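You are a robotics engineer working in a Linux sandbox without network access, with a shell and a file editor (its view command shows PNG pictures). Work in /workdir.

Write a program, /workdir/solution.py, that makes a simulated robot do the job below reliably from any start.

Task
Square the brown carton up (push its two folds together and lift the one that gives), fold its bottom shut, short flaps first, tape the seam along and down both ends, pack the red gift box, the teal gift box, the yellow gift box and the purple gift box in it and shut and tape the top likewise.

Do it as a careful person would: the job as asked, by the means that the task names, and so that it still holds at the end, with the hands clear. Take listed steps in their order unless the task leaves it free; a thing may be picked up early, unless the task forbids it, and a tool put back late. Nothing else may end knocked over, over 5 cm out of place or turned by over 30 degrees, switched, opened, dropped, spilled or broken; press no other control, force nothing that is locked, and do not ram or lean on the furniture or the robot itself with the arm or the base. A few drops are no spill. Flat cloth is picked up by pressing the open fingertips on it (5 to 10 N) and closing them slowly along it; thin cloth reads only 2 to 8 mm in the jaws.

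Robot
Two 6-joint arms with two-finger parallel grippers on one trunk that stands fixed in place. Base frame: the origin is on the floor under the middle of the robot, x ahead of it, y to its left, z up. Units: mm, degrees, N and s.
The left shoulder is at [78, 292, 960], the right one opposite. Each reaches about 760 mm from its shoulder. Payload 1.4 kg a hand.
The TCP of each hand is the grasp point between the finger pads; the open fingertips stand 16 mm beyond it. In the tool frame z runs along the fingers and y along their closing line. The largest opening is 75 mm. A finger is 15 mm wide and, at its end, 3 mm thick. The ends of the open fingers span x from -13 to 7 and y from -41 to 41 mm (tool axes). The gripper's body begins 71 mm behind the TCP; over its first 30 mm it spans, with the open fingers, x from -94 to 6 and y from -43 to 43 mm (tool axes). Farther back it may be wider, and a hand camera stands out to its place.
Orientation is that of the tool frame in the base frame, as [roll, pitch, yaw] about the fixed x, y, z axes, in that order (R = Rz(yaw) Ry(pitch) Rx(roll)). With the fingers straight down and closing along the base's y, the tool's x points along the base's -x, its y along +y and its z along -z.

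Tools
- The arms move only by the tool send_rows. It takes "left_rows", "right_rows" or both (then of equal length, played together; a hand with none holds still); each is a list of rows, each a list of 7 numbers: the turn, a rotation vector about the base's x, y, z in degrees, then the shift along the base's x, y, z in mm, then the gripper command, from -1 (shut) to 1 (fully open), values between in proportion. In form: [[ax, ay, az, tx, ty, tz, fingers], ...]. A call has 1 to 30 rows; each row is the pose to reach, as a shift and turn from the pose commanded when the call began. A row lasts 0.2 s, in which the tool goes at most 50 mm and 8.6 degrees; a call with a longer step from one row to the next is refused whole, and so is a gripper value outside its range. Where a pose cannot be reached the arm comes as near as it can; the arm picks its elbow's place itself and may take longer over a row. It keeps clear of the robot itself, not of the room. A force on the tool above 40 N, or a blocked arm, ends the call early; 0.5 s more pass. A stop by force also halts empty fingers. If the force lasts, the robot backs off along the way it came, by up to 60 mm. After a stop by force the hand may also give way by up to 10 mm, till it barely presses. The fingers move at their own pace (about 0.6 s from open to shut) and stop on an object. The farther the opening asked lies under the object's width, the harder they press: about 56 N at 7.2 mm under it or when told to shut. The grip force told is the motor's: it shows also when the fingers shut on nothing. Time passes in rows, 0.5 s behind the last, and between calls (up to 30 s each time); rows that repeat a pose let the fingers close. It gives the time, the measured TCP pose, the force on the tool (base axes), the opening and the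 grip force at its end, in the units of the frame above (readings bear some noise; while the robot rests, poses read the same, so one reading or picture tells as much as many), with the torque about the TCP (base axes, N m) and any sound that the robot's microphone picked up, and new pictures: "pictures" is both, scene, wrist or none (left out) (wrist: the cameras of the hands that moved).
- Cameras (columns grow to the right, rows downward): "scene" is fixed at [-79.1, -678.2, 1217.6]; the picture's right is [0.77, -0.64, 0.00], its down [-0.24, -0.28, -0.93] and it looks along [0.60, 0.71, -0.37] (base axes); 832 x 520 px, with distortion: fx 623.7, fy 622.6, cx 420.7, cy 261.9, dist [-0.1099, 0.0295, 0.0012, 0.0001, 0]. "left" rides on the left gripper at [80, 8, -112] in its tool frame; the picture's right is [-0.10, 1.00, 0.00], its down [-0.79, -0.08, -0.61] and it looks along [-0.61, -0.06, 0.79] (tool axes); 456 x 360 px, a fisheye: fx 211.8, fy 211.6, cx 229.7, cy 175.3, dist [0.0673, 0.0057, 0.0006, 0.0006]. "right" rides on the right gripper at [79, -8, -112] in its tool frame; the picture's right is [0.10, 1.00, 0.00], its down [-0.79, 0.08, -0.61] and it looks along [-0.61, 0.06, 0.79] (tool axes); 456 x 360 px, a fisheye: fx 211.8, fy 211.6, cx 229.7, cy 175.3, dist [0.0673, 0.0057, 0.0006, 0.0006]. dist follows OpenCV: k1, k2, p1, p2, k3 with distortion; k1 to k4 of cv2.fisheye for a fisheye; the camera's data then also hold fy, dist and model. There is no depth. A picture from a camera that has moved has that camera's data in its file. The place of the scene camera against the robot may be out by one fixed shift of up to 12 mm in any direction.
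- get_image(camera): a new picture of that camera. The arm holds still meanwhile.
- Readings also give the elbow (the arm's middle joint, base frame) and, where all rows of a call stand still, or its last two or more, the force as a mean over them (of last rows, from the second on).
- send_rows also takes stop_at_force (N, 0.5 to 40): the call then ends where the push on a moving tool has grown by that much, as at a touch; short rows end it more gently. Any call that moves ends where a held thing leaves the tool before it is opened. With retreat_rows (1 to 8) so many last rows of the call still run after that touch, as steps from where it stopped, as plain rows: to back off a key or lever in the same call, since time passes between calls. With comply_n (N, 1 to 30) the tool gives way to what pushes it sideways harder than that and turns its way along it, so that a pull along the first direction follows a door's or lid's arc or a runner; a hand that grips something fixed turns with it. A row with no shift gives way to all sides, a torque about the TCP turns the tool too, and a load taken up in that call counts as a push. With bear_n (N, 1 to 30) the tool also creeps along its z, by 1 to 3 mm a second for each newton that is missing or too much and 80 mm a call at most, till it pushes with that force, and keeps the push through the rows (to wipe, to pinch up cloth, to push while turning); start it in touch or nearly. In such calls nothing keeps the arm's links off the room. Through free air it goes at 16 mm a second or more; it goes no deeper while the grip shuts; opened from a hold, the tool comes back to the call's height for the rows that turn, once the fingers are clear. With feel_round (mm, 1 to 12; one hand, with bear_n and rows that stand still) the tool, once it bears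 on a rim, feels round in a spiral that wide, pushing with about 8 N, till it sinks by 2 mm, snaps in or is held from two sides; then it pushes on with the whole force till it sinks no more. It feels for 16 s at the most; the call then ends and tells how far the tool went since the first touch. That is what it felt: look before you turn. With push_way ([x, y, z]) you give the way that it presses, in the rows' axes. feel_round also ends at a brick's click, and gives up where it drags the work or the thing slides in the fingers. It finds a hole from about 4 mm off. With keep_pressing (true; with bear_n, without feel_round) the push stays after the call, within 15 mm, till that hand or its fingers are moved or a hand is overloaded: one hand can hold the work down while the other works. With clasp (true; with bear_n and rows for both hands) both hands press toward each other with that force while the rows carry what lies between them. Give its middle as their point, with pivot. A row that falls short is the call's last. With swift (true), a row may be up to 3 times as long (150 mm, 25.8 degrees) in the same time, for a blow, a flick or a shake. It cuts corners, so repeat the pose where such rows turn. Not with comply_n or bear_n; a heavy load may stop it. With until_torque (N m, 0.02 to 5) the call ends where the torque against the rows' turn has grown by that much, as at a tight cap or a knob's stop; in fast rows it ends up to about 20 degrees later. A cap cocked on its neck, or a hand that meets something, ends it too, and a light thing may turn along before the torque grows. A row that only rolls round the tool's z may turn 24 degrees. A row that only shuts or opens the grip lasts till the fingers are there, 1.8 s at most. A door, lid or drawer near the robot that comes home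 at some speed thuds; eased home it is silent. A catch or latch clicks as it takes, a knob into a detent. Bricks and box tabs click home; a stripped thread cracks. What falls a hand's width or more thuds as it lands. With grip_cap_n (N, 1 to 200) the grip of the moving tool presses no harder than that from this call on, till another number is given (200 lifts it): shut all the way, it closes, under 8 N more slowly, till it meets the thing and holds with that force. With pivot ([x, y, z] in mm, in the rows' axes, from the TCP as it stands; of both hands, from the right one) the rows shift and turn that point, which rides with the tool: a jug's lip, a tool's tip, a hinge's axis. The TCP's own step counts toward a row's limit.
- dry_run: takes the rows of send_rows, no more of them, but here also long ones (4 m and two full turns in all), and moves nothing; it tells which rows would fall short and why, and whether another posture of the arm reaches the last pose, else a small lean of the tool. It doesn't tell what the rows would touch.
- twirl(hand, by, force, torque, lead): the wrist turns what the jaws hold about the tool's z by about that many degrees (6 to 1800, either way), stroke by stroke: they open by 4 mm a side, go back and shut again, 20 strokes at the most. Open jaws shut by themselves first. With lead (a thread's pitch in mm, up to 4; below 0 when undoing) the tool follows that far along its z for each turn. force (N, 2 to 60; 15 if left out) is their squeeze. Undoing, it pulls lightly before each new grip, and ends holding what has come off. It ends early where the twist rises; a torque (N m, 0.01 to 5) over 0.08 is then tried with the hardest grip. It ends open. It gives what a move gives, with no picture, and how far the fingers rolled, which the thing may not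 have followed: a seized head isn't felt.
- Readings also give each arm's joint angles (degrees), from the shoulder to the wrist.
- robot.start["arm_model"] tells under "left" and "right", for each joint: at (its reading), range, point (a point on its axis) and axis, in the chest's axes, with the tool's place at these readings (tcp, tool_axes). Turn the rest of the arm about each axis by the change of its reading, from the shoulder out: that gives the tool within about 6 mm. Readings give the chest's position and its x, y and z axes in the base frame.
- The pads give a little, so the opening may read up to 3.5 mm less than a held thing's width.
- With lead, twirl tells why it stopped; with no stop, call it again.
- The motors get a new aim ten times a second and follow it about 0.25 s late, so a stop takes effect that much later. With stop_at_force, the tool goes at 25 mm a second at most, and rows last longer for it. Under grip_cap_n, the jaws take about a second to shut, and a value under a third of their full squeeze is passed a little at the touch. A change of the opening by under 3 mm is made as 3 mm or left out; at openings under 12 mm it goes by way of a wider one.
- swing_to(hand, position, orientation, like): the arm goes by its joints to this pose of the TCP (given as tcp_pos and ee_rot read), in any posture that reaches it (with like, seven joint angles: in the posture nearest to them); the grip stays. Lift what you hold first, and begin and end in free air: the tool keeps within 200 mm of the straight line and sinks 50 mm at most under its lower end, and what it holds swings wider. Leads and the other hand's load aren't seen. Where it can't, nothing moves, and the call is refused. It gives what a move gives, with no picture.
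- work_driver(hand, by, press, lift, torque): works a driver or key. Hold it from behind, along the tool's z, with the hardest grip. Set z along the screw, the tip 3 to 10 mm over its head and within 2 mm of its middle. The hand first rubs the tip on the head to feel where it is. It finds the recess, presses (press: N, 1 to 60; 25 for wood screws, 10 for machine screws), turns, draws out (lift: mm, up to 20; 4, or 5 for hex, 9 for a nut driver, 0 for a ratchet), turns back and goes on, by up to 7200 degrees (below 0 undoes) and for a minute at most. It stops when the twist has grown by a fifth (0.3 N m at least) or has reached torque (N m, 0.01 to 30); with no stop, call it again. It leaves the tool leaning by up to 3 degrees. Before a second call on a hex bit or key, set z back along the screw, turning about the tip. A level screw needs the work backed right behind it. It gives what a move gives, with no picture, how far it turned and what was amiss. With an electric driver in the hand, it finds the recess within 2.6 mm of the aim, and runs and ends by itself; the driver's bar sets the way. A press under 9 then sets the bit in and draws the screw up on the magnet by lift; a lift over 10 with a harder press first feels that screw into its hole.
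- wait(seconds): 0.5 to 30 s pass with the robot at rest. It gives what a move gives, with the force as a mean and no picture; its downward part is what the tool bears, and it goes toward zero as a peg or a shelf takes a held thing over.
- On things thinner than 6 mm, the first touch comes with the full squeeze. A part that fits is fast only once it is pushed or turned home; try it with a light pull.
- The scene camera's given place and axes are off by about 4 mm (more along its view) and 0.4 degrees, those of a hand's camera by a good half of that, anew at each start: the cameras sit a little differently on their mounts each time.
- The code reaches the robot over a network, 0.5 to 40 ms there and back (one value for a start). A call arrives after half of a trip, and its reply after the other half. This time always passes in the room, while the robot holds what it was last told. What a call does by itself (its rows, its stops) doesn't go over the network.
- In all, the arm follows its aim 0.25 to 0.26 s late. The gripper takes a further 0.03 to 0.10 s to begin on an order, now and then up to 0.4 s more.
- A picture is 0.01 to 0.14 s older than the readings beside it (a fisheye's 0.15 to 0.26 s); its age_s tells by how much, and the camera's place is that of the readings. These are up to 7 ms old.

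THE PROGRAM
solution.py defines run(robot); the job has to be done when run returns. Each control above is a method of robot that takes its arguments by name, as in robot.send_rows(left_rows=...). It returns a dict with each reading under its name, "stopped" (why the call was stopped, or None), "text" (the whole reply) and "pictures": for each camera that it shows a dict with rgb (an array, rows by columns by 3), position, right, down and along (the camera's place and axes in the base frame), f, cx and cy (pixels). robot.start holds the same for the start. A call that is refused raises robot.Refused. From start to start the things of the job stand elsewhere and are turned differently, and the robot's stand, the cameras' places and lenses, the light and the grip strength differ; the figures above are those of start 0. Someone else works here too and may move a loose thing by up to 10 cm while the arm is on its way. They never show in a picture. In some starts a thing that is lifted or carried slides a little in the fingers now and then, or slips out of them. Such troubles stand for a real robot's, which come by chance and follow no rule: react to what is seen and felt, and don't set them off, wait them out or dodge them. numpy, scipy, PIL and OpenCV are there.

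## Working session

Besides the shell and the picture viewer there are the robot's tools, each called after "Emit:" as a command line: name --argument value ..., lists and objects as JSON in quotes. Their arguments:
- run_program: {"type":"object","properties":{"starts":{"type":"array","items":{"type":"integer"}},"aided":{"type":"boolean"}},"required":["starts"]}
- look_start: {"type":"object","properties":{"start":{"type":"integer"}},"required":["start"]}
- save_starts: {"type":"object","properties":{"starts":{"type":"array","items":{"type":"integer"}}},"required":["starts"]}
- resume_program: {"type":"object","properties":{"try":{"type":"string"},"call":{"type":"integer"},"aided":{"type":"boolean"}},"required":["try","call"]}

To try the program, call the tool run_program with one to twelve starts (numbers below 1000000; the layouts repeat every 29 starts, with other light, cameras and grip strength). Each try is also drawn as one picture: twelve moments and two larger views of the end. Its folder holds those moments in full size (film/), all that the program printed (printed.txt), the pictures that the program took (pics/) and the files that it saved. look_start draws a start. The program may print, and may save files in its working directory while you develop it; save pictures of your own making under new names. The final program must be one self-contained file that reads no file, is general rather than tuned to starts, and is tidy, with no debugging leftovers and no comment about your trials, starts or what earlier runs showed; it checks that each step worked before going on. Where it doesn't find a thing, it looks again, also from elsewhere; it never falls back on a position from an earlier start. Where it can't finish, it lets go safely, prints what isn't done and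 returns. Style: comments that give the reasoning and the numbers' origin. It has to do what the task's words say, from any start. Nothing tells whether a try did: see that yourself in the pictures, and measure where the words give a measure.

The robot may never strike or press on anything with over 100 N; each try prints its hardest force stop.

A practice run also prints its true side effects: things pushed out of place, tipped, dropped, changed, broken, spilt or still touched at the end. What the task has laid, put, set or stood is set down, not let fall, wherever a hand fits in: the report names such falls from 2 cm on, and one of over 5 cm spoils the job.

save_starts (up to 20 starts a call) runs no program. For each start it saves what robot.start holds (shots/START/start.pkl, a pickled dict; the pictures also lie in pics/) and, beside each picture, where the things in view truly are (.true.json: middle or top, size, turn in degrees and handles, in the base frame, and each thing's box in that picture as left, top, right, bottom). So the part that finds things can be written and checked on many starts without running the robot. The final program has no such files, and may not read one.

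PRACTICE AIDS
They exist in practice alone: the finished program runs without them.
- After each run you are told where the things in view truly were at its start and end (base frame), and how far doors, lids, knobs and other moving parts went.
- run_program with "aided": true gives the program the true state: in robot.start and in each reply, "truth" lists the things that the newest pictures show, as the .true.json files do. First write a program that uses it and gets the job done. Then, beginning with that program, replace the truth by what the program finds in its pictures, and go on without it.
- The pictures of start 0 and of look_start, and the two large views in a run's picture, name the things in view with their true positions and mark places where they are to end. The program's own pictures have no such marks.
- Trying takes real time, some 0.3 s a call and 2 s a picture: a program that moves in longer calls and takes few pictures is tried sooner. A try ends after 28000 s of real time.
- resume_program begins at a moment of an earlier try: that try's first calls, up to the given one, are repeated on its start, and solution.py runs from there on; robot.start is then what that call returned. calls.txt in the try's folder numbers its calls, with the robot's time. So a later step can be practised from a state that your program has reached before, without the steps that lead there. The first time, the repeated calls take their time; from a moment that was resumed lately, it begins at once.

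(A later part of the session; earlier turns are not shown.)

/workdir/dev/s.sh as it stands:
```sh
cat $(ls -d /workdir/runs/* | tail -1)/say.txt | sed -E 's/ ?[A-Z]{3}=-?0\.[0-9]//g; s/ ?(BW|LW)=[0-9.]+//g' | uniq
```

Emit:
resume_program --try "029_start20" --call 59 --aided true

```text
start 20: the program ran to its end; ended at 197 s after 18 calls; force stops 0; side effects: carton back bottom is still touched; picture: runs/033_start20/film.png
truly, at the start (base frame, mm): red gift box middle [485.0, 70.0, 786.0], turned 89.0 degrees; brown carton inside top [358.0, -156.0, 818.0], turned -84.0 degrees; teal gift box middle [492.0, 170.0, 786.0], turned 82.0 degrees; yellow gift box middle [385.0, 77.0, 786.0], turned 84.0 degrees; purple gift box middle [393.0, 177.0, 786.0], turned 91.0 degrees; brown carton left bottom flap middle [314.0, -126.0, 748.0], turned to 0.0 degrees (shut 90.0, open 0.0); brown carton front bottom flap middle [314.0, -161.0, 742.0], turned to 0.0 degrees (shut 90.0, open 0.0); brown carton left wall middle [399.0, -117.0, 748.0], turned to 2.0 degrees (shut 90.0, open 0.0); brown carton back bottom flap middle [331.0, -310.0, 751.0], turned to 0.0 degrees (shut 90.0, open 0.0); brown carton back wall middle [419.0, -301.0, 751.0], turned to 178.0 degrees (shut 90.0, open 0.0); brown carton right bottom flap middle [338.0, -345.0, 744.0], turned to -0.0 degrees (shut 90.0, open 0.0); brown carton left top flap middle [483.0, -107.0, 748.0], turned to 0.0 degrees (shut 90.0, open 0.0); brown carton front top flap middle [491.0, -142.0, 742.0], turned to 0.0 degrees (shut 90.0, open 0.0); brown carton right wall middle [423.0, -336.0, 744.0], turned to 2.0 degrees (shut 90.0, open 0.0); gift board middle [439.0, 123.0, 744.0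], turned 86.0 degrees; brown carton back top flap middle [507.0, -291.0, 751.0], turned to 0.0 degrees (shut 90.0, open 0.0)
truly, at the end (base frame, mm): brown carton middle [422.0, -159.0, 866.0], turned -82.0 degrees; red gift box middle [484.0, 79.0, 786.0], turned 95.0 degrees; brown carton inside top [498.0, -148.0, 911.0], turned -82.0 degrees; teal gift box middle [492.0, 170.0, 786.0], turned 82.0 degrees; yellow gift box middle [385.0, 77.0, 786.0], turned 84.0 degrees; purple gift box middle [393.0, 177.0, 786.0], turned 91.0 degrees; brown carton back bottom flap middle [574.0, -141.0, 955.0], turned to 2.0 degrees (shut 90.0, open 0.0); brown carton back wall middle [575.0, -141.0, 866.0], turned to 91.6 degrees (shut 90.0, open 0.0); brown carton left bottom flap middle [483.0, -40.0, 951.0], turned to 0.1 degrees (shut 90.0, open 0.0); brown carton right bottom flap middle [515.0, -262.0, 951.0], turned to -1.0 degrees (shut 90.0, open 0.0); brown carton front bottom flap middle [422.0, -159.0, 955.0], turned to -0.0 degrees (shut 90.0, open 0.0); brown carton right wall middle [515.0, -261.0, 866.0], turned to 88.4 degrees (shut 90.0, open 0.0); brown carton left wall middle [483.0, -40.0, 866.0], turned to 88.4 degrees (shut 90.0, open 0.0); brown carton back top flap middle [575.0, -141.0, 778.0], turned to 0.2 degrees (shut 90.0, open 0.0); brown carton right top flap middle [515.0, -261.0, 782.0], turned to -0.0 degrees (shut 90.0, open 0.0); brown carton left top flap middle [483.0, -40.0, 782.0], turned to 0.0 degrees (shut 90.0, open 0.0)
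truly, parts that move: brown carton left bottom flap turns from 90 (shut) to 0 (open) degrees: 0 at the start, 0 to 0.1 on the way, 0.1 at the end; brown carton front bottom flap turns from 90 (shut) to 0 (open) degrees: 0 at the start, 0 to 0 on the way, -0 at the end; brown carton left wall turns from 90 (shut) to 0 (open) degrees: 2 at the start, 2 to 92.2 on the way, 88.4 at the end; brown carton back bottom flap turns from 90 (shut) to 0 (open) degrees: 0 at the start, -5.4 to 16.1 on the way, 2 at the end; brown carton back wall turns from 90 (shut) to 0 (open) degrees: 178 at the start, 87.8 to 178 on the way, 91.6 at the end; brown carton right bottom flap turns from 90 (shut) to 0 (open) degrees: -0 at the start, -1 to -0 on the way, -1 at the end; brown carton left top flap turns from 90 (shut) to 0 (open) degrees: 0 at the start, 0 to 0 on the way, 0 at the end; brown carton front top flap turns from 90 (shut) to 0 (open) degrees: 0 at the start, -0.2 to 2.4 on the way, 0.5 at the end
```

```bash
cd /workdir; sh dev/s.sh | cut -c1-150; python3 dev/mont.py L scene 0 999 3 500
```

```text
state restored
60 171.8 l(380,148,982) F(1,0,0) o0 r(381,-327,985) F(-1,1,-1) o0  
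4.374151973948244 0 0 1
61 177.1 r(357,-157,971) F(-1,0,-1) o38  
62 178.6 r(366,-156,912) F(2,0,-1) o38  
63 179.5 r(368,-156,911) F(0,-1,0) o38  
64 181.2 r(403,-154,898) F(2,-1,-1) o38  
65 183.3 r(405,-152,910) F(0,2,-2) o7  
    BBF=-5.4 FTF=1.8 RBF=-1.0 RW=91.2 [ 509 -142  744]y-83.0t2
67 186.3 r(428,-151,1008) F(0,1,1) o3  
    BBF=-3.3 RBF=-1.0 RW=90.7 [ 417 -152  818]y-83.0t39
69 188.8 r(478,-154,1017) F(7,2,3) o3  
    BBF=-1.6 FTF=1.9 RBF=-1.0 RW=90.3 [ 374 -165  858]y-83.0t69
71 191.1 r(528,-150,995) F(2,0,-1) o3  
    BBF=9.5 FTF=1.9 RBF=-1.0 RW=89.5 [ 402 -162  865]y-83.0t82
73 193.5 r(568,-146,977) F(5,2,-4) o3  
    BBF=16.1 BTF=5.9 RBF=-1.0 RW=88.4 [ 430 -158  866]y-82.0t90
75 195.0 r(581,-144,952) F(4,2,2) o37  
76 196.5 r(594,-138,992) F(2,1,2) o37  
    BBF=2.0 RBF=-1.0 RW=88.4 [ 422 -159  866]y-82.0t90 [ 792 -147  873]y-74.0t0
/workdir/runs/033_start20 6
```

View /workdir/dev/z.png

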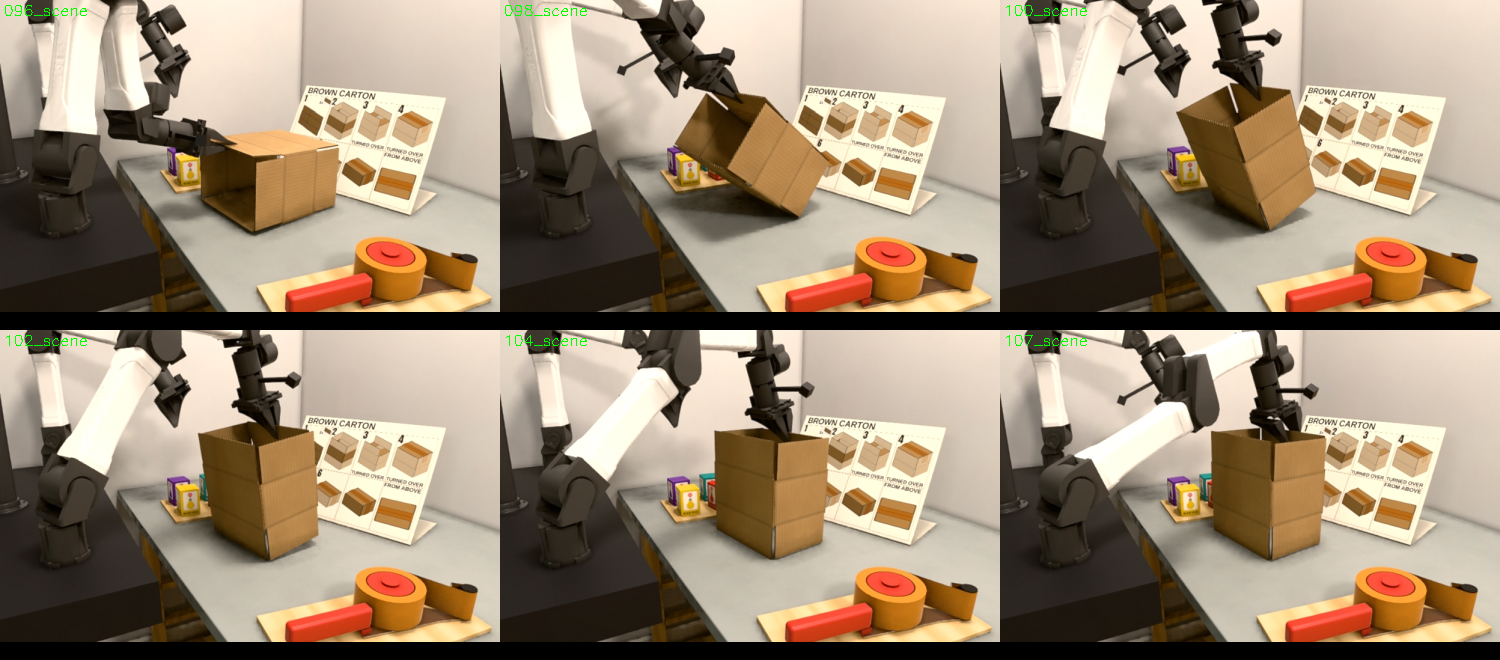

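```bash
cd /workdir; ls dev; wc -l dev/*.py; cat solution.py
```

```text
__pycache__
base.py
cal_13.pkl
cal_20.pkl
calfit.py
calfit2.py
crop.py
fake.py
gs.py
gunkin.py
job.py
kin.py
layouts.py
m0.png
m1.png
m2.png
mont.py
ov.py
plan.py
rig0.py
rig1.py
s.sh
states
t1.py
truecam.py
z.png
   52 dev/base.py
   62 dev/calfit.py
   22 dev/calfit2.py
   10 dev/crop.py
   20 dev/fake.py
   15 dev/gs.py
    7 dev/gunkin.py
   49 dev/job.py
   31 dev/kin.py
    6 dev/layouts.py
   14 dev/mont.py
   11 dev/ov.py
   57 dev/plan.py
   41 dev/rig0.py
  147 dev/rig1.py
   13 dev/t1.py
   13 dev/truecam.py
  570 total
import sys; sys.path.insert(0,'/workdir/dev')
from job import *
def run(robot):
    g=Rig1(robot,20); g.n0=59
    O=obstacles(load_start(20)[1],(460,-529,-10)); C=np.array([510.5,-140,819]); U=Rz(-83)[:,0]
    g.joint(left=tip((380,150,980),frame((.5,-.3,-1),(-1,0,0))),right=tip((380,-330,980),frame((.5,.3,-1),(-1,0,0))))
    stand(g,C,U,127,(500,-160),O)
    g.dump()
```

```bash
cd /workdir; cat dev/rig0.py dev/rig1.py dev/plan.py dev/job.py
```

```text
from kin import *
import time
np.set_printoptions(precision=1,suppress=True,linewidth=200)
class Rig:
    def __init__(s,robot):
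        s.robot=robot; s.r=robot.start; s.log=[robot.start]; s.T={}; s.note(robot.start)
        s.cmd={h:s.read(h) for h in SIDE}; s.g={h:(-1 if s.r[h+'_grip_force']>10 else min(1,max(-1,s.r[h+'_opening']/37.5-1))) for h in SIDE}
    def note(s,r):
        for t in r.get('truth',[]): s.T[t['name']]=t
    def read(s,h): return np.array(s.r[h+'_tcp_pos']),rpy(s.r[h+'_ee_rot'])
    def move(s,step=30,turn=7,hold=1,pictures='none',**kw):
        paths={h:kw.pop(h) for h in SIDE if h in kw}
        paths={h:(v if isinstance(v,list) else [v]) for h,v in paths.items()}
        N=max(len(v) for v in paths.values()); seq={h:[] for h in paths}; cur={h:(*s.cmd[h],s.g[h]) for h in paths}
        for k in range(N):
            nx={}
            for h,v in paths.items():
                w=v[min(k,len(v)-1)]; nx[h]=(np.array(w[0],float),w[1],w[2] if len(w)>2 else cur[h][2])
            n=max(1,*[int(np.ceil(max(np.linalg.norm(nx[h][0]-cur[h][0])/step,np.linalg.norm(rv(nx[h][1]@cur[h][1].T))/turn))) for h in paths])
            for h in paths:
                a,b=cur[h],nx[h]; w=rv(b[1]@a[1].T)
                seq[h]+=[(a[0]+(b[0]-a[0])*f,ex(w*f)@a[1],b[2]) for f in np.arange(1,n+1)/n]
            cur=nx
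        for h in seq: seq[h]+=[seq[h][-1]]*hold
        n=len(seq[h])
        for i in range(0,n,30):
            args={h+'_rows':[[*rv(R@s.cmd[h][1].T).tolist(),*(p-s.cmd[h][0]).tolist(),float(g)] for p,R,g in seq[h][i:i+30]] for h in seq}
            r=s.robot.send_rows(**args,pictures=pictures if i+30>=n else 'none',**kw); s.r=r; s.note(r); s.log.append(r)
            for h in seq:
                e=seq[h][min(i+30,n)-1]; s.cmd[h]=e[:2]; s.g[h]=e[2]
            for k in r:
                if 'out of reach' in k: s.dump(); raise Exception(k+r[k])
            if r['stopped']:
                print('STOPPED',r['stopped'])
                for h in seq: s.cmd[h]=s.read(h)
                break
        s.keep()
        return r
    def key(s): return '/workdir/dev/states/'+'_'.join(map(str,[s.r['clock'],*s.r['right_tcp_pos'],*s.r['left_tcp_pos']]))
    def keep(s): pickle.dump((s.cmd,s.g,getattr(s,'corr',None)),open(s.key(),'wb'))
    def dump(s): pickle.dump(s.log,open('log.pkl','wb'))
import os
os.environ['OMP_NUM_THREADS']=os.environ['OPENBLAS_NUM_THREADS']='1'
from rig0 import *
import calfit
from scipy.optimize import least_squares
_out=None
KP=np.array([80,80,80,10,10,10.])
I=lambda v:'('+','.join(str(int(round(x))) for x in v)+')'
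def say(*a):
    global _out
    if _out is None: _out=open('say.txt','w')
    print(*a,file=_out,flush=True)
from plan import *
_w=unit(np.random.default_rng(0).normal(size=(4000,3)))*(np.linspace(0,1,4000)**.6*30)[:,None]; EASE=Rot.from_rotvec(_w,degrees=True).as_matrix()
class Rig1(Rig):
    easy=True; gun=False; n0=0; point={'left':np.array([0,0,16.]),'right':np.array([0,0,16.])}
    def loc(s,p): return p
    def at(s,h): p,R=s.pose(h); return p+R@s.point[h]
    def force(s,h):
        q=joints(s.r,h); P,A,pt,Rt=chain(h,q); J=np.cross(A,pt+Rt@s.point[h]-P)/1000; w=1/np.array([.7,.7,.7,.06,.06,.06]); tau=np.radians(ik(h,*s.cmd[h])[0]-q)*KP
        return np.linalg.lstsq(J*w[:,None],tau*w,rcond=None)[0]
    "true-frame rig, calibrated against the truth"
    def __init__(s,robot,tag):
        s.cal={h:np.zeros(15) for h in SIDE}; s.corr={h:np.zeros(6) for h in SIDE}; s.calfile=f'/workdir/dev/cal_{tag}.pkl'
        super().__init__(robot)
        if os.path.exists(s.calfile): s.cal=pickle.load(open(s.calfile,'rb'))
        if s.r['clock']>0:
            me=np.array(s.key().split('/')[-1].split('_'),float); F=[(abs(np.array(f.split('_'),float)-me).max(),f) for f in os.listdir('/workdir/dev/states')]
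            if min(F)[0]>2: raise Exception(f'no state {min(F)} {me}')
            s.cmd,s.g,s.corr=pickle.load(open('/workdir/dev/states/'+min(F)[1],'rb')); say('state restored')
        s.aim={h:s.pose(h) for h in SIDE}
    def to_true(s,h,p,R):
        x=s.cal[h]; p,R=fk(h,ik(h,p,R)[0]+x[:6]); return p+x[12:15],R
    def to_read(s,h,p,R,F=None):
        x=s.cal[h]
        if s.easy:
            at=np.array(p,float)+R@s.point[h]; G=EASE@R; qq,mm,_=ikv(h,at-G@s.point[h]-x[12:15],G); qq=qq-x[:6]+s.corr[h]; mm=np.minimum(mm,np.minimum(qq-QLO,QHI-qq).min(-1)); k=np.argmax(mm>(4 if F is None else 8))
            if k: R=G[k]; p=at-R@s.point[h]; say('eased',h,np.linalg.norm(rv(EASE[k])).round())
        q,m=ik(h,np.array(p,float)-x[12:15],R)
        if F is not None:
            P,A,pt,Rt=chain(h,q); at=pt+Rt@s.point[h]; q=q+np.degrees(np.cross(A,at-P)@np.array(F,float)/1000/KP)
        q=q-x[:6]+s.corr[h]
        m=min(m,(q-QLO).min(),(QHI-q).min())
        if m<1: raise Exception(f'unreachable {h} {np.array(p)} {q} {m}')
        return fk(h,q)
    def pose(s,h): return s.to_true(h,*s.read(h))
    def go(s,**kw):
        for h in SIDE:
            if h in kw:
                v=kw[h] if isinstance(kw[h],list) else [kw[h]]
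                kw[h]=[(*s.to_read(h,w[0],w[1],*w[3:]),*w[2:3]) for w in v]
        r=s.move(**kw)
        s.aim={h:s.to_true(h,*s.cmd[h]) for h in SIDE}
        say(len(s.log)-1+s.n0,r['clock'],*[f"{h[0]}{I(s.loc(s.at(h)))} F{I(-np.array(r[h+'_ft_force']))} o{r[h+'_opening']:.0f}" for h in SIDE if h in kw],r['stopped'] or '',[l for l in r['text'].split('\n') if 'sound' in l or 'heard' in l] or '')
        return r
    def joint(s,pictures='none',hold=1,**kw):
        "free move, straight in joint space"
        P={}
        for h,w in kw.items():
            s.corr[h]=np.zeros(6)
            a=ik(h,*s.cmd[h])[0]; b=ik(h,*s.to_read(h,w[0],w[1]))[0]; P[h]=(a,b,w[2:])
        n=max(2,*[int(max(abs(b-a).max()/6,np.linalg.norm(fk(h,a)[0]-fk(h,b)[0])/25))+1 for h,(a,b,_) in P.items()])
        ez,s.easy=s.easy,False
        r=s.go(**{h:[(*s.to_true(h,*fk(h,a+(b-a)*k/n)),*e) for k in range(1,n+1)] for h,(a,b,e) in P.items()},step=45,turn=8,pictures=pictures,hold=hold); s.easy=ez; return r
    def settle(s,n=2,**kw):
        for k in range(n):
            for h,w in kw.items(): s.corr[h]=s.corr[h]+.9*(ik(h,w[0]-s.cal[h][12:15],w[1])[0]-s.cal[h][:6]-ik(h,*s.read(h))[0])
            s.go(**kw)
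    def look(s,*cams):
        for c in cams or ('scene','left','right'):
            r=s.robot.get_image(camera=c); s.note(r); s.log.append(r)
        s.state(r)
    def state(s,r):
        say('   ',' '.join(sorted(''.join(w[0] for w in t['name'].split()[2:]).upper().replace('F','f',0)+(f"={t['now']}" if 'now' in t else f"{np.array(t.get('centre',t.get('top'))).astype(int)}y{t.get('yaw')}t{t.get('tilt')}") for t in r.get('truth',[]) if ('carton' in t['name'] and 'inside' not in t['name']) or ('gun' in t['name'] and s.gun))))
    def carton0(s):
        T={n:np.array(t.get('pivot',t.get('centre',t.get('top')))) for n,t in s.T.items()}
        d=T['brown carton back bottom flap']-T['brown carton front bottom flap']+T['brown carton back wall']-T['brown carton left wall']
        R=Rz(np.degrees(np.arctan2(d[1],d[0]))); return T['brown carton inside']*[1,1,0],R
    def calibrate(s):
        o,Rc=s.carton0(); C=o+Rc@[75,45,750]
        P,D=calfit.samples(calfit.OUT); P=P@Rc.T+o; D=D@Rc.T
        rng=np.random.default_rng(1)
        for h,other in (('right','left'),('left','right')):
            sg=SIDE[h]; s.move(**{other:([300,380*sg,1000],DOWN)}); V=[]
            while len(V)<7:
                R=Rz(rng.uniform(-60,60))@Ry(rng.uniform(-35,15))@Rx(rng.uniform(-30,30))@DOWN@Rz(rng.uniform(-70,70))
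                look=R@[-.4,0,.92]; cam=C-look*rng.uniform(270,380)
                p=cam-R@[79,0,-112]; q,m=ik(h,p,R)
                if m<4 or p[2]<850 or cam[2]<880 or p[0]>620 or q[2]>135: continue
                a=s.cmd[h]; w=rv(R@a[1].T)
                if min(ik(h,a[0]+(p-a[0])*f,ex(w*f)@a[1])[1] for f in np.linspace(.1,1,10))<1: continue
                r=s.move(**{h:(p,R)},pictures='wrist',hold=3); c=r['pictures'][h]; pt,Rt=s.read(h)
                _,_,(Pp,m,n,e)=calfit.fit(c,P,D,camR(c),np.array(c['position']))
                V.append((joints(r,h),c,Pp,m,n,Rt.T@camR(c),Rt.T@(c['position']-pt)))
            def res(x):
                out=[]
                for q,c,Pp,m,n,Rc_,pc in V:
                    p,R=fk(h,q+x[:6]); p=p+x[12:15]
                    out.append(((project(c,Pp,R@Rc_@ex(x[9:12]),p+R@(pc+x[6:9]))-m)*n).sum(1))
                return np.r_[np.concatenate(out),x/np.r_[[4]*6,[1.5]*3,[.25]*3,[15]*3]*3]
            r=least_squares(res,np.zeros(15),loss='soft_l1',f_scale=.5); s.cal[h]=r.x; say(h,r.x,np.median(abs(r.fun)))
            s.move(**{h:([300,-300*sg,1000],DOWN)})
        pickle.dump(s.cal,open(s.calfile,'wb'))
TIP=np.array([0,0,16.])
def tip(p,R,*g): return (np.array(p,float)-R@TIP,R,*g)
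def view(g,h,target,look,dist,pix=(230,110),zmin=830,pictures='wrist'):
    look=np.array(look,float); look/=np.linalg.norm(look); cam=np.array(target)-look*dist; best=(-1e9,)
    c=g.log[0]['pictures'][h]; r0=g.log[0]; Rt=rpy(r0[h+'_ee_rot']); pc=Rt.T@(c['position']-np.array(r0[h+'_tcp_pos']))
    for px in (pix,(150,130),(310,130),(230,60),(230,160)):
        v=Rt.T@rays(c,np.array(px,float))
        for a in range(0,360,10):
            R=ex(look*a)@frame(look,(-1,0.01,-.5))@frame(v,(1,0,0)).T; p=cam-R@pc; m=ik(h,p,R)[1]
            sc=min(m,12)-abs((a+180)%360-180)/20-(0 if px==pix else 4)
            if p[2]>zmin and m>5 and sc>best[0]: best=(sc,p,R)
    if len(best)==1: say('no view',target,look); return
    return g.joint(**{h:best[1:]},pictures=pictures,hold=3)
from plan import *
Z=np.array([0,0,1.])
def obstacles(T,gun=None,skip=()):
    O=[Box((700,0,640),np.eye(3),(1000,3000,200),'table'),Box((50,0,865),np.eye(3),(250,870,90),'plate'),Box((400,530,1000),np.eye(3),(2000,200,2000),'wall')]
    for n,t in T.items():
        if ('gift' in n or 'board' in n) and n not in skip and 'size' in t and 'centre' in t: O.append(Box(t['centre'],Rz(t['yaw']),t['size'],n))
    if gun is not None:
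        c,R=np.array([*gun[:2],777.]),Rz(gun[2])
        O+=[Box(c+R@[-94,-16,0],R,(118,24,36),'handle'),Box(c+R@[125,-40,0],R,(60,50,58),'head')]+[Box(c+R@[20,6,0],R@Rz(a),(100,48,58),'roll') for a in (0,45,90,135)]
    return O
def other_body(g,h):
    p,R=g.aim[h]; return body(h,p,R,0)[:2]
CAMP={'left':np.array([80,8,-112.]),'right':np.array([79,-8,-112.])}
def view(g,h,target,look,dist,O=None,pictures='wrist',up=45):
    "camera at target-look*dist, target about `up` deg above the picture's middle"
    look=unit(look); cam=np.array(target)-look*dist; ax=np.array([np.sin(np.radians(up-37.5)),0,np.cos(np.radians(up-37.5))])
    R,*e=choose(h,[cam],lambda G:ang(G@ax,look)**2/100,O or obstacles({}),opening=75,point=CAMP[h],skip=0,want=25)
    if e[1]<10 or e[2]<3: say('no view',target,look,e); return
    p,R0=g.pose(h)
    if p[2]<880: g.go(**{h:(p+[0,0,880-p[2]],R0)})
    q=cam-R@CAMP[h]
    if q[2]<880: 
        try: g.joint(**{h:(q+[0,0,880-q[2]],R)})
        except Exception: return
    return g.joint(**{h:(q,R)},pictures=pictures,hold=3)
def carton_pose(g):
    "front wall centre and its axes, from the truth"
    T={n[13:]:np.array(t.get('pivot',t.get('centre',t.get('top')))) for n,t in g.T.items() if 'carton' in n}; t=g.T['brown carton inside']
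    R=Rz(t['yaw']); return np.array([*t['top'][:2],0])+R@[0,44.7,0],R
def turns(Ra,Rb,n): w=rv(Rb@Ra.T); return [ex(w*k/n)@Ra for k in range(1,n+1)]
sind=lambda a:np.sin(np.radians(a)); cosd=lambda a:np.cos(np.radians(a))
from kin import *
def unit(v): v=np.array(v,float); return v/np.linalg.norm(v,axis=-1,keepdims=True)
def ikv(h,p,R):
    "vectorised ik: joints, margin (deg), and the elbow / J4 / J5 places"
    s=SIDE[h]; base=np.array([60,-300*s,960.]); c=p-R@TCP-base
    a=np.arctan2(c[...,1],c[...,0]); ca,sa=np.cos(a),np.sin(a)
    M0=ca[...,None]*R[...,0,:]+sa[...,None]*R[...,1,:]; M1=ca[...,None]*R[...,1,:]-sa[...,None]*R[...,0,:]
    b=-np.arcsin(np.clip(M1[...,2],-1,1)); t=(np.arctan2(M0[...,2],R[...,2,2])+1.2)%(2*np.pi)-1.2; g=np.arctan2(M1[...,0],M1[...,1])
    wx=np.hypot(c[...,0],c[...,1])-74.26*np.sin(t)-.25*np.cos(t)-20.26; wz=c[...,2]-74.26*np.cos(t)+.25*np.sin(t)
    d=np.hypot(wx,wz); l1,l2=264,np.hypot(60,245); e=np.arccos(np.clip((d*d-l1*l1-l2*l2)/(2*l1*l2),-1,1))
    q2=np.arctan2(wx,wz)-np.arctan2(l2*np.sin(e),l1+l2*np.cos(e)); q3=e+np.arctan2(60,245)
    q=np.degrees(np.stack([s*a,q2,q3,t-q2-q3,np.pi/2+s*b,s*g],-1))
    m=np.minimum(np.minimum(q-QLO,QHI-q).min(-1),(l1+l2-d)/2)
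    at=lambda r,z:base+np.stack([ca*r,sa*r,z],-1)
    return q,m,(at(20.26+l1*np.sin(q2),l1*np.cos(q2)),at(20.26+wx,wz),base+c,np.stack([ca*np.cos(t),sa*np.cos(t),-np.sin(t)],-1))
def hand_balls(h,opening):
    B=[]
    for z,x0,t in ((13,-2,3),(4,-11,5),(-6,-21,7),(-16,-31,10),(-30,-44,16),(-45,-60,22),(-60,-80,26)):
        r=max(t/2,3); xs=np.linspace(x0,6-r,max(1,int((6-r-x0)/max(r*1.3,7))+1+(z<10)))
        B+=[(x,s*(opening/2+t/2),z,r) for x in xs for s in (-1,1)]
    B+=[(x,y,-86,16) for x in (-79,-56,-32,-9) for y in (-30,0,30)]
    B+=[(-44,0,z,32) for z in (-115,-140,-166)]+[(5,0,-130,12),(30,0,-135,12),(55,0,-135,12),(86,-8*SIDE[h],-120,22)]
    return np.array(B,float)
def body(h,p,R,opening,held=None):
    "balls (centres, radii) of hand and forearm for one or many poses; also joints and margin"
    q,m,(el,j4,j5,ax)=ikv(h,p,R); B=hand_balls(h,opening)
    if held is not None: B=np.vstack([B,held])
    C=p[...,None,:]+np.einsum('...ij,kj->...ki',R,B[:,:3])
    arm=np.stack([j5-ax*72,j5-ax*40,(j5+j4)/2,j4]+[j4+(el-j4)*f for f in (.2,.4,.6,.8,1)],-2)
    return np.concatenate([C,arm],-2),np.r_[B[:,3],35,33,33,36,[34]*4,42],q,m
class Box:
    def __init__(s,c,R,size,name=''): s.c=np.array(c,float); s.R=R; s.h=np.array(size,float)/2; s.name=name
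    def dist(s,P):
        d=np.abs((P-s.c)@s.R)-s.h; return np.linalg.norm(np.maximum(d,0),axis=-1)+np.minimum(d.max(-1),0)
def clearance(C,r,obst,skip=0):
    out=np.full(C.shape[:-2],1e3)
    for o in obst: out=np.minimum(out,(o.dist(C[...,skip:,:])-r[skip:]).min(-1))
    return out
def _grid():
    k=np.arange(900)+.5; z=-1+k/900*1.25; a=k*2.39996; Z=np.c_[np.sqrt(1-z*z)*np.cos(a),np.sqrt(1-z*z)*np.sin(a),z]
    return np.array([frame(v,(-1,0,-1.01))@Rz(g) for v in Z for g in range(0,360,12)])
GRID=_grid()
TIP=np.array([0,0,16.])
def choose(h,path,prefer,obst=(),opening=0,point=TIP,skip=12,want=12,other=None,keep=1500,verbose=None):
    """path: points, or (point, turn) pairs. prefer(R)->cost. returns best orientation, cost, clearance, margin"""
    path=[w if isinstance(w,tuple) else (w,np.eye(3)) for w in path]; G=GRID
    for rnd in range(2):
        cost=prefer(G); marg=np.full(len(G),99.)
        for p,T in path: R=T@G; marg=np.minimum(marg,ikv(h,p-R@point,R)[1])
        cost=cost+np.maximum(0,14-marg)**2/20+1e3*(marg<5); i=np.argsort(cost)[:keep]; G,cost,marg=G[i],cost[i],marg[i]; cl=np.full(len(G),99.)
        for p,T in path:
            R=T@G; C,r,_,_=body(h,p-R@point,R,opening); cl=np.minimum(cl,clearance(C,r,obst,skip))
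            if other is not None: cl=np.minimum(cl,(np.linalg.norm(C[:,::2,None]-other[0][::2],axis=-1)-r[::2,None]-other[1][::2]).min((1,2))-10)
        cost=cost+np.maximum(0,want-cl)**2/10; k=cost.argmin(); best=(G[k],cost[k],cl[k],marg[k])
        G=Rot.from_rotvec(np.random.default_rng(0).normal(0,4,(300,3))*(np.arange(300)>0)[:,None],degrees=True).as_matrix()@G[k]
    return best
def ang(a,b): return np.degrees(np.arccos(np.clip((a*unit(b)).sum(-1),-1,1)))
from rig1 import *
def box_pose(g):
    "centre and axes (U, V bottom->top, W front->back) from the truth"
    T={n[13:]:np.array(t.get('centre',t.get('top'))) for n,t in g.T.items() if n.startswith('brown carton')}
    P={n[13:]:np.array(t['pivot']) for n,t in g.T.items() if n.startswith('brown carton') and 'pivot' in t}
    C=(T['left wall']+T['right wall'])/2; U=unit(T['right wall']-T['left wall']); W=T['back wall']-T['']; W=unit(W-U*(W@U))
    return C,np.array([U,np.cross(W,U),W]).T
def roll(g,C,U,a,b,dest,O,N=3,off=(-33,-25),tm=50,looks=(15,30,45,60,75,90)):
    "a: half height now, b: half height after; tips the top away from the robot. off: clasp point ahead of / above the centre"
    F=np.cross(Z,U); T=lambda t:ex(-U*t); Rb=np.array([U,F,Z]).T; e0=np.r_[C[:2],740]+F*b; e1=np.r_[dest,740]-F*a
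    axle=lambda t:e0+(e1-e0)*np.clip((t-10)/55,0,1)+T(t)@(F*(off[0]-b)+Z*(off[1]+a))
    R={}
    for h,s in SIDE.items():
        path=[(axle(t)+s*U*115,T(t*tm/90)) for t in (0,30,60,90)]+[(axle(90)+s*U*140,T(tm)),(axle(0)+s*U*135,T(0))]
        wall=[Box(axle(45),Rb,(227,400,400))]
        R[h],*e=choose(h,path,lambda G:(ang(G[:,:,2],-s*U)-42)**2/100,O+wall,want=8); say(tm,h,(Rb.T@R[h]).T[[0,2]].round(2).tolist(),np.round(e))
    half=116; at=lambda t,out,dz=0,f=None:{h:tip(axle(t)+s*U*(half+out)+Z*dz,T(t*tm/90)@R[h],-1,*([] if f is None else [-s*U*N+f])) for h,s in SIDE.items()}
    seq=lambda L:{h:[w[h] for w in L] for h in SIDE}
    g.joint(**at(0,25,80)); g.go(**at(0,18),step=15); g.settle(1,**at(0,18)); g.go(**at(0,-3),step=4,hold=2); half=(g.at('right')-g.at('left'))@U/2; say('half',half); g.go(**at(0,0,0,0*Z),step=5,hold=2); g.look('scene'); t0=0
    for t1 in looks:
        g.go(**seq([at(t,0,0,.3*Z) for t in np.linspace(t0,t1,2+(t1-t0)//10)[1:]]),step=8,turn=4); g.look('scene'); t0=t1
    g.go(**at(90,0,-3),step=3); g.go(**at(90,25),step=8); g.look('scene')
    return at
def carton_boxes(C,B,short=(0,0),long=(0,0),far=0):
    "B: length, towards the open end, across. Flap angles at the open end (- side, + side); far: angle of those at the other end"
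    U,A,N=B.T; out={}
    for name,n,t,off,wide,hi,angles in (('short',U,N,111.75,150,46.7,short),('long',N,U,76.75,220,50.7,long)):
        for s,a in zip((-1,1),angles):
            out['wall',name,s]=Box(C+s*off*n,np.array([t,A,n]).T,(wide+7,2*hi,3.5))
            for e,b in ((1,a),(-1,far)):
                d=e*A*cosd(b)-s*n*sind(b); out[e,name,s]=Box(C+s*off*n+e*A*hi+d*38.2,np.array([t,d,np.cross(t,d)]).T,(wide-6,76.4,3.5))
    return out
def stand(g,C,U,b,dest,O,h='right',H0=15,H1=72):
    "lying box -> standing, by its upper long flap. b: centre to far end"
    F=np.cross(Z,U); T=lambda t:ex(-U*t); Rb=np.array([U,F,Z]).T; e0=np.r_[C[:2],740]+F*b; e1=np.r_[dest,740]-F*78.5; tm=H1-10
    def way(t,u0,R0,dz=0):
        f=min(t/tm,1); H=T(H0+(H1-H0)*f); lift=10*np.sin(np.pi*f)**.5 if 0<f<1 else 0
        return e0+(e1-e0)*f*f*(3-2*f)+Z*(lift+dz)+T(t)@Rb@[u0,-50.7-b,155.25]+H@F*-58,H@R0
    def score(u0,R0):
        W=[way(t,u0,R0) for t in (0,20,40,tm,75,90)]; W+=[(W[0][0]-T(H0)@F*40-12*Z,W[0][1]),(W[-1][0]-W[-1][1][:,2]*35,W[-1][1])]
        P,r,q,m=body(h,np.array([w[0] for w in W]),np.array([w[1] for w in W]),10); K=carton_boxes(C,np.array([U,-F,Z]).T); Pb,rb,_,_=body(h,np.array([W[0][0]-12*Z,W[-2][0]]),np.array([W[0][1]]*2),38)
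        return min(m.min(),clearance(P,r,O).min(),15,clearance(Pb,rb,[K[k] for k in K if k!=(1,'long',1)]).min(),clearance(Pb,rb,[K[1,'long',1]],len(rb)-28).min())
    sc,u0,psi,fl=max((score(u0,Rb@frame((sind(psi),cosd(psi),0),(fl,0,0)))-abs(psi)/20-abs(u0)/20,u0,psi,fl) for u0 in (-30,0,30) for psi in range(-50,51,10) for fl in (1,-1)); say(sc,u0,psi,fl)
    R0=Rb@frame((sind(psi),cosd(psi),0),(fl,0,0)); p,R=way(0,u0,R0); g.point=dict(g.point,**{h:np.zeros(3)}); g.easy=False
    p=p-Z*12; pre=(p-T(H0)@F*40,R,0)
    g.joint(**{h:(pre[0]+Z*60-F*10,R,0)}); g.go(**{h:[(pre[0]-F*10,R,0),pre]}); g.settle(1,**{h:pre}); g.go(**{h:(p,R,0)},step=10); g.go(**{h:(*way(0,u0,R0),-1)},hold=6,grip_cap_n=20); g.look('scene'); t0=0
    for t1 in (30,tm,76,90):
        g.go(**{h:[way(t,u0,R0,-3*(t>tm)) for t in np.linspace(t0,t1,5)[1:]]},step=12,turn=4); g.look('scene'); t0=t1
    p,R=way(90,u0,R0); g.go(**{h:(p+F*10,R,0)},hold=4); g.go(**{h:(p+F*10-R[:,2]*35,R,0)},step=10); g.look('scene'); g.easy=True; g.point=dict(g.point,**{h:TIP})
```

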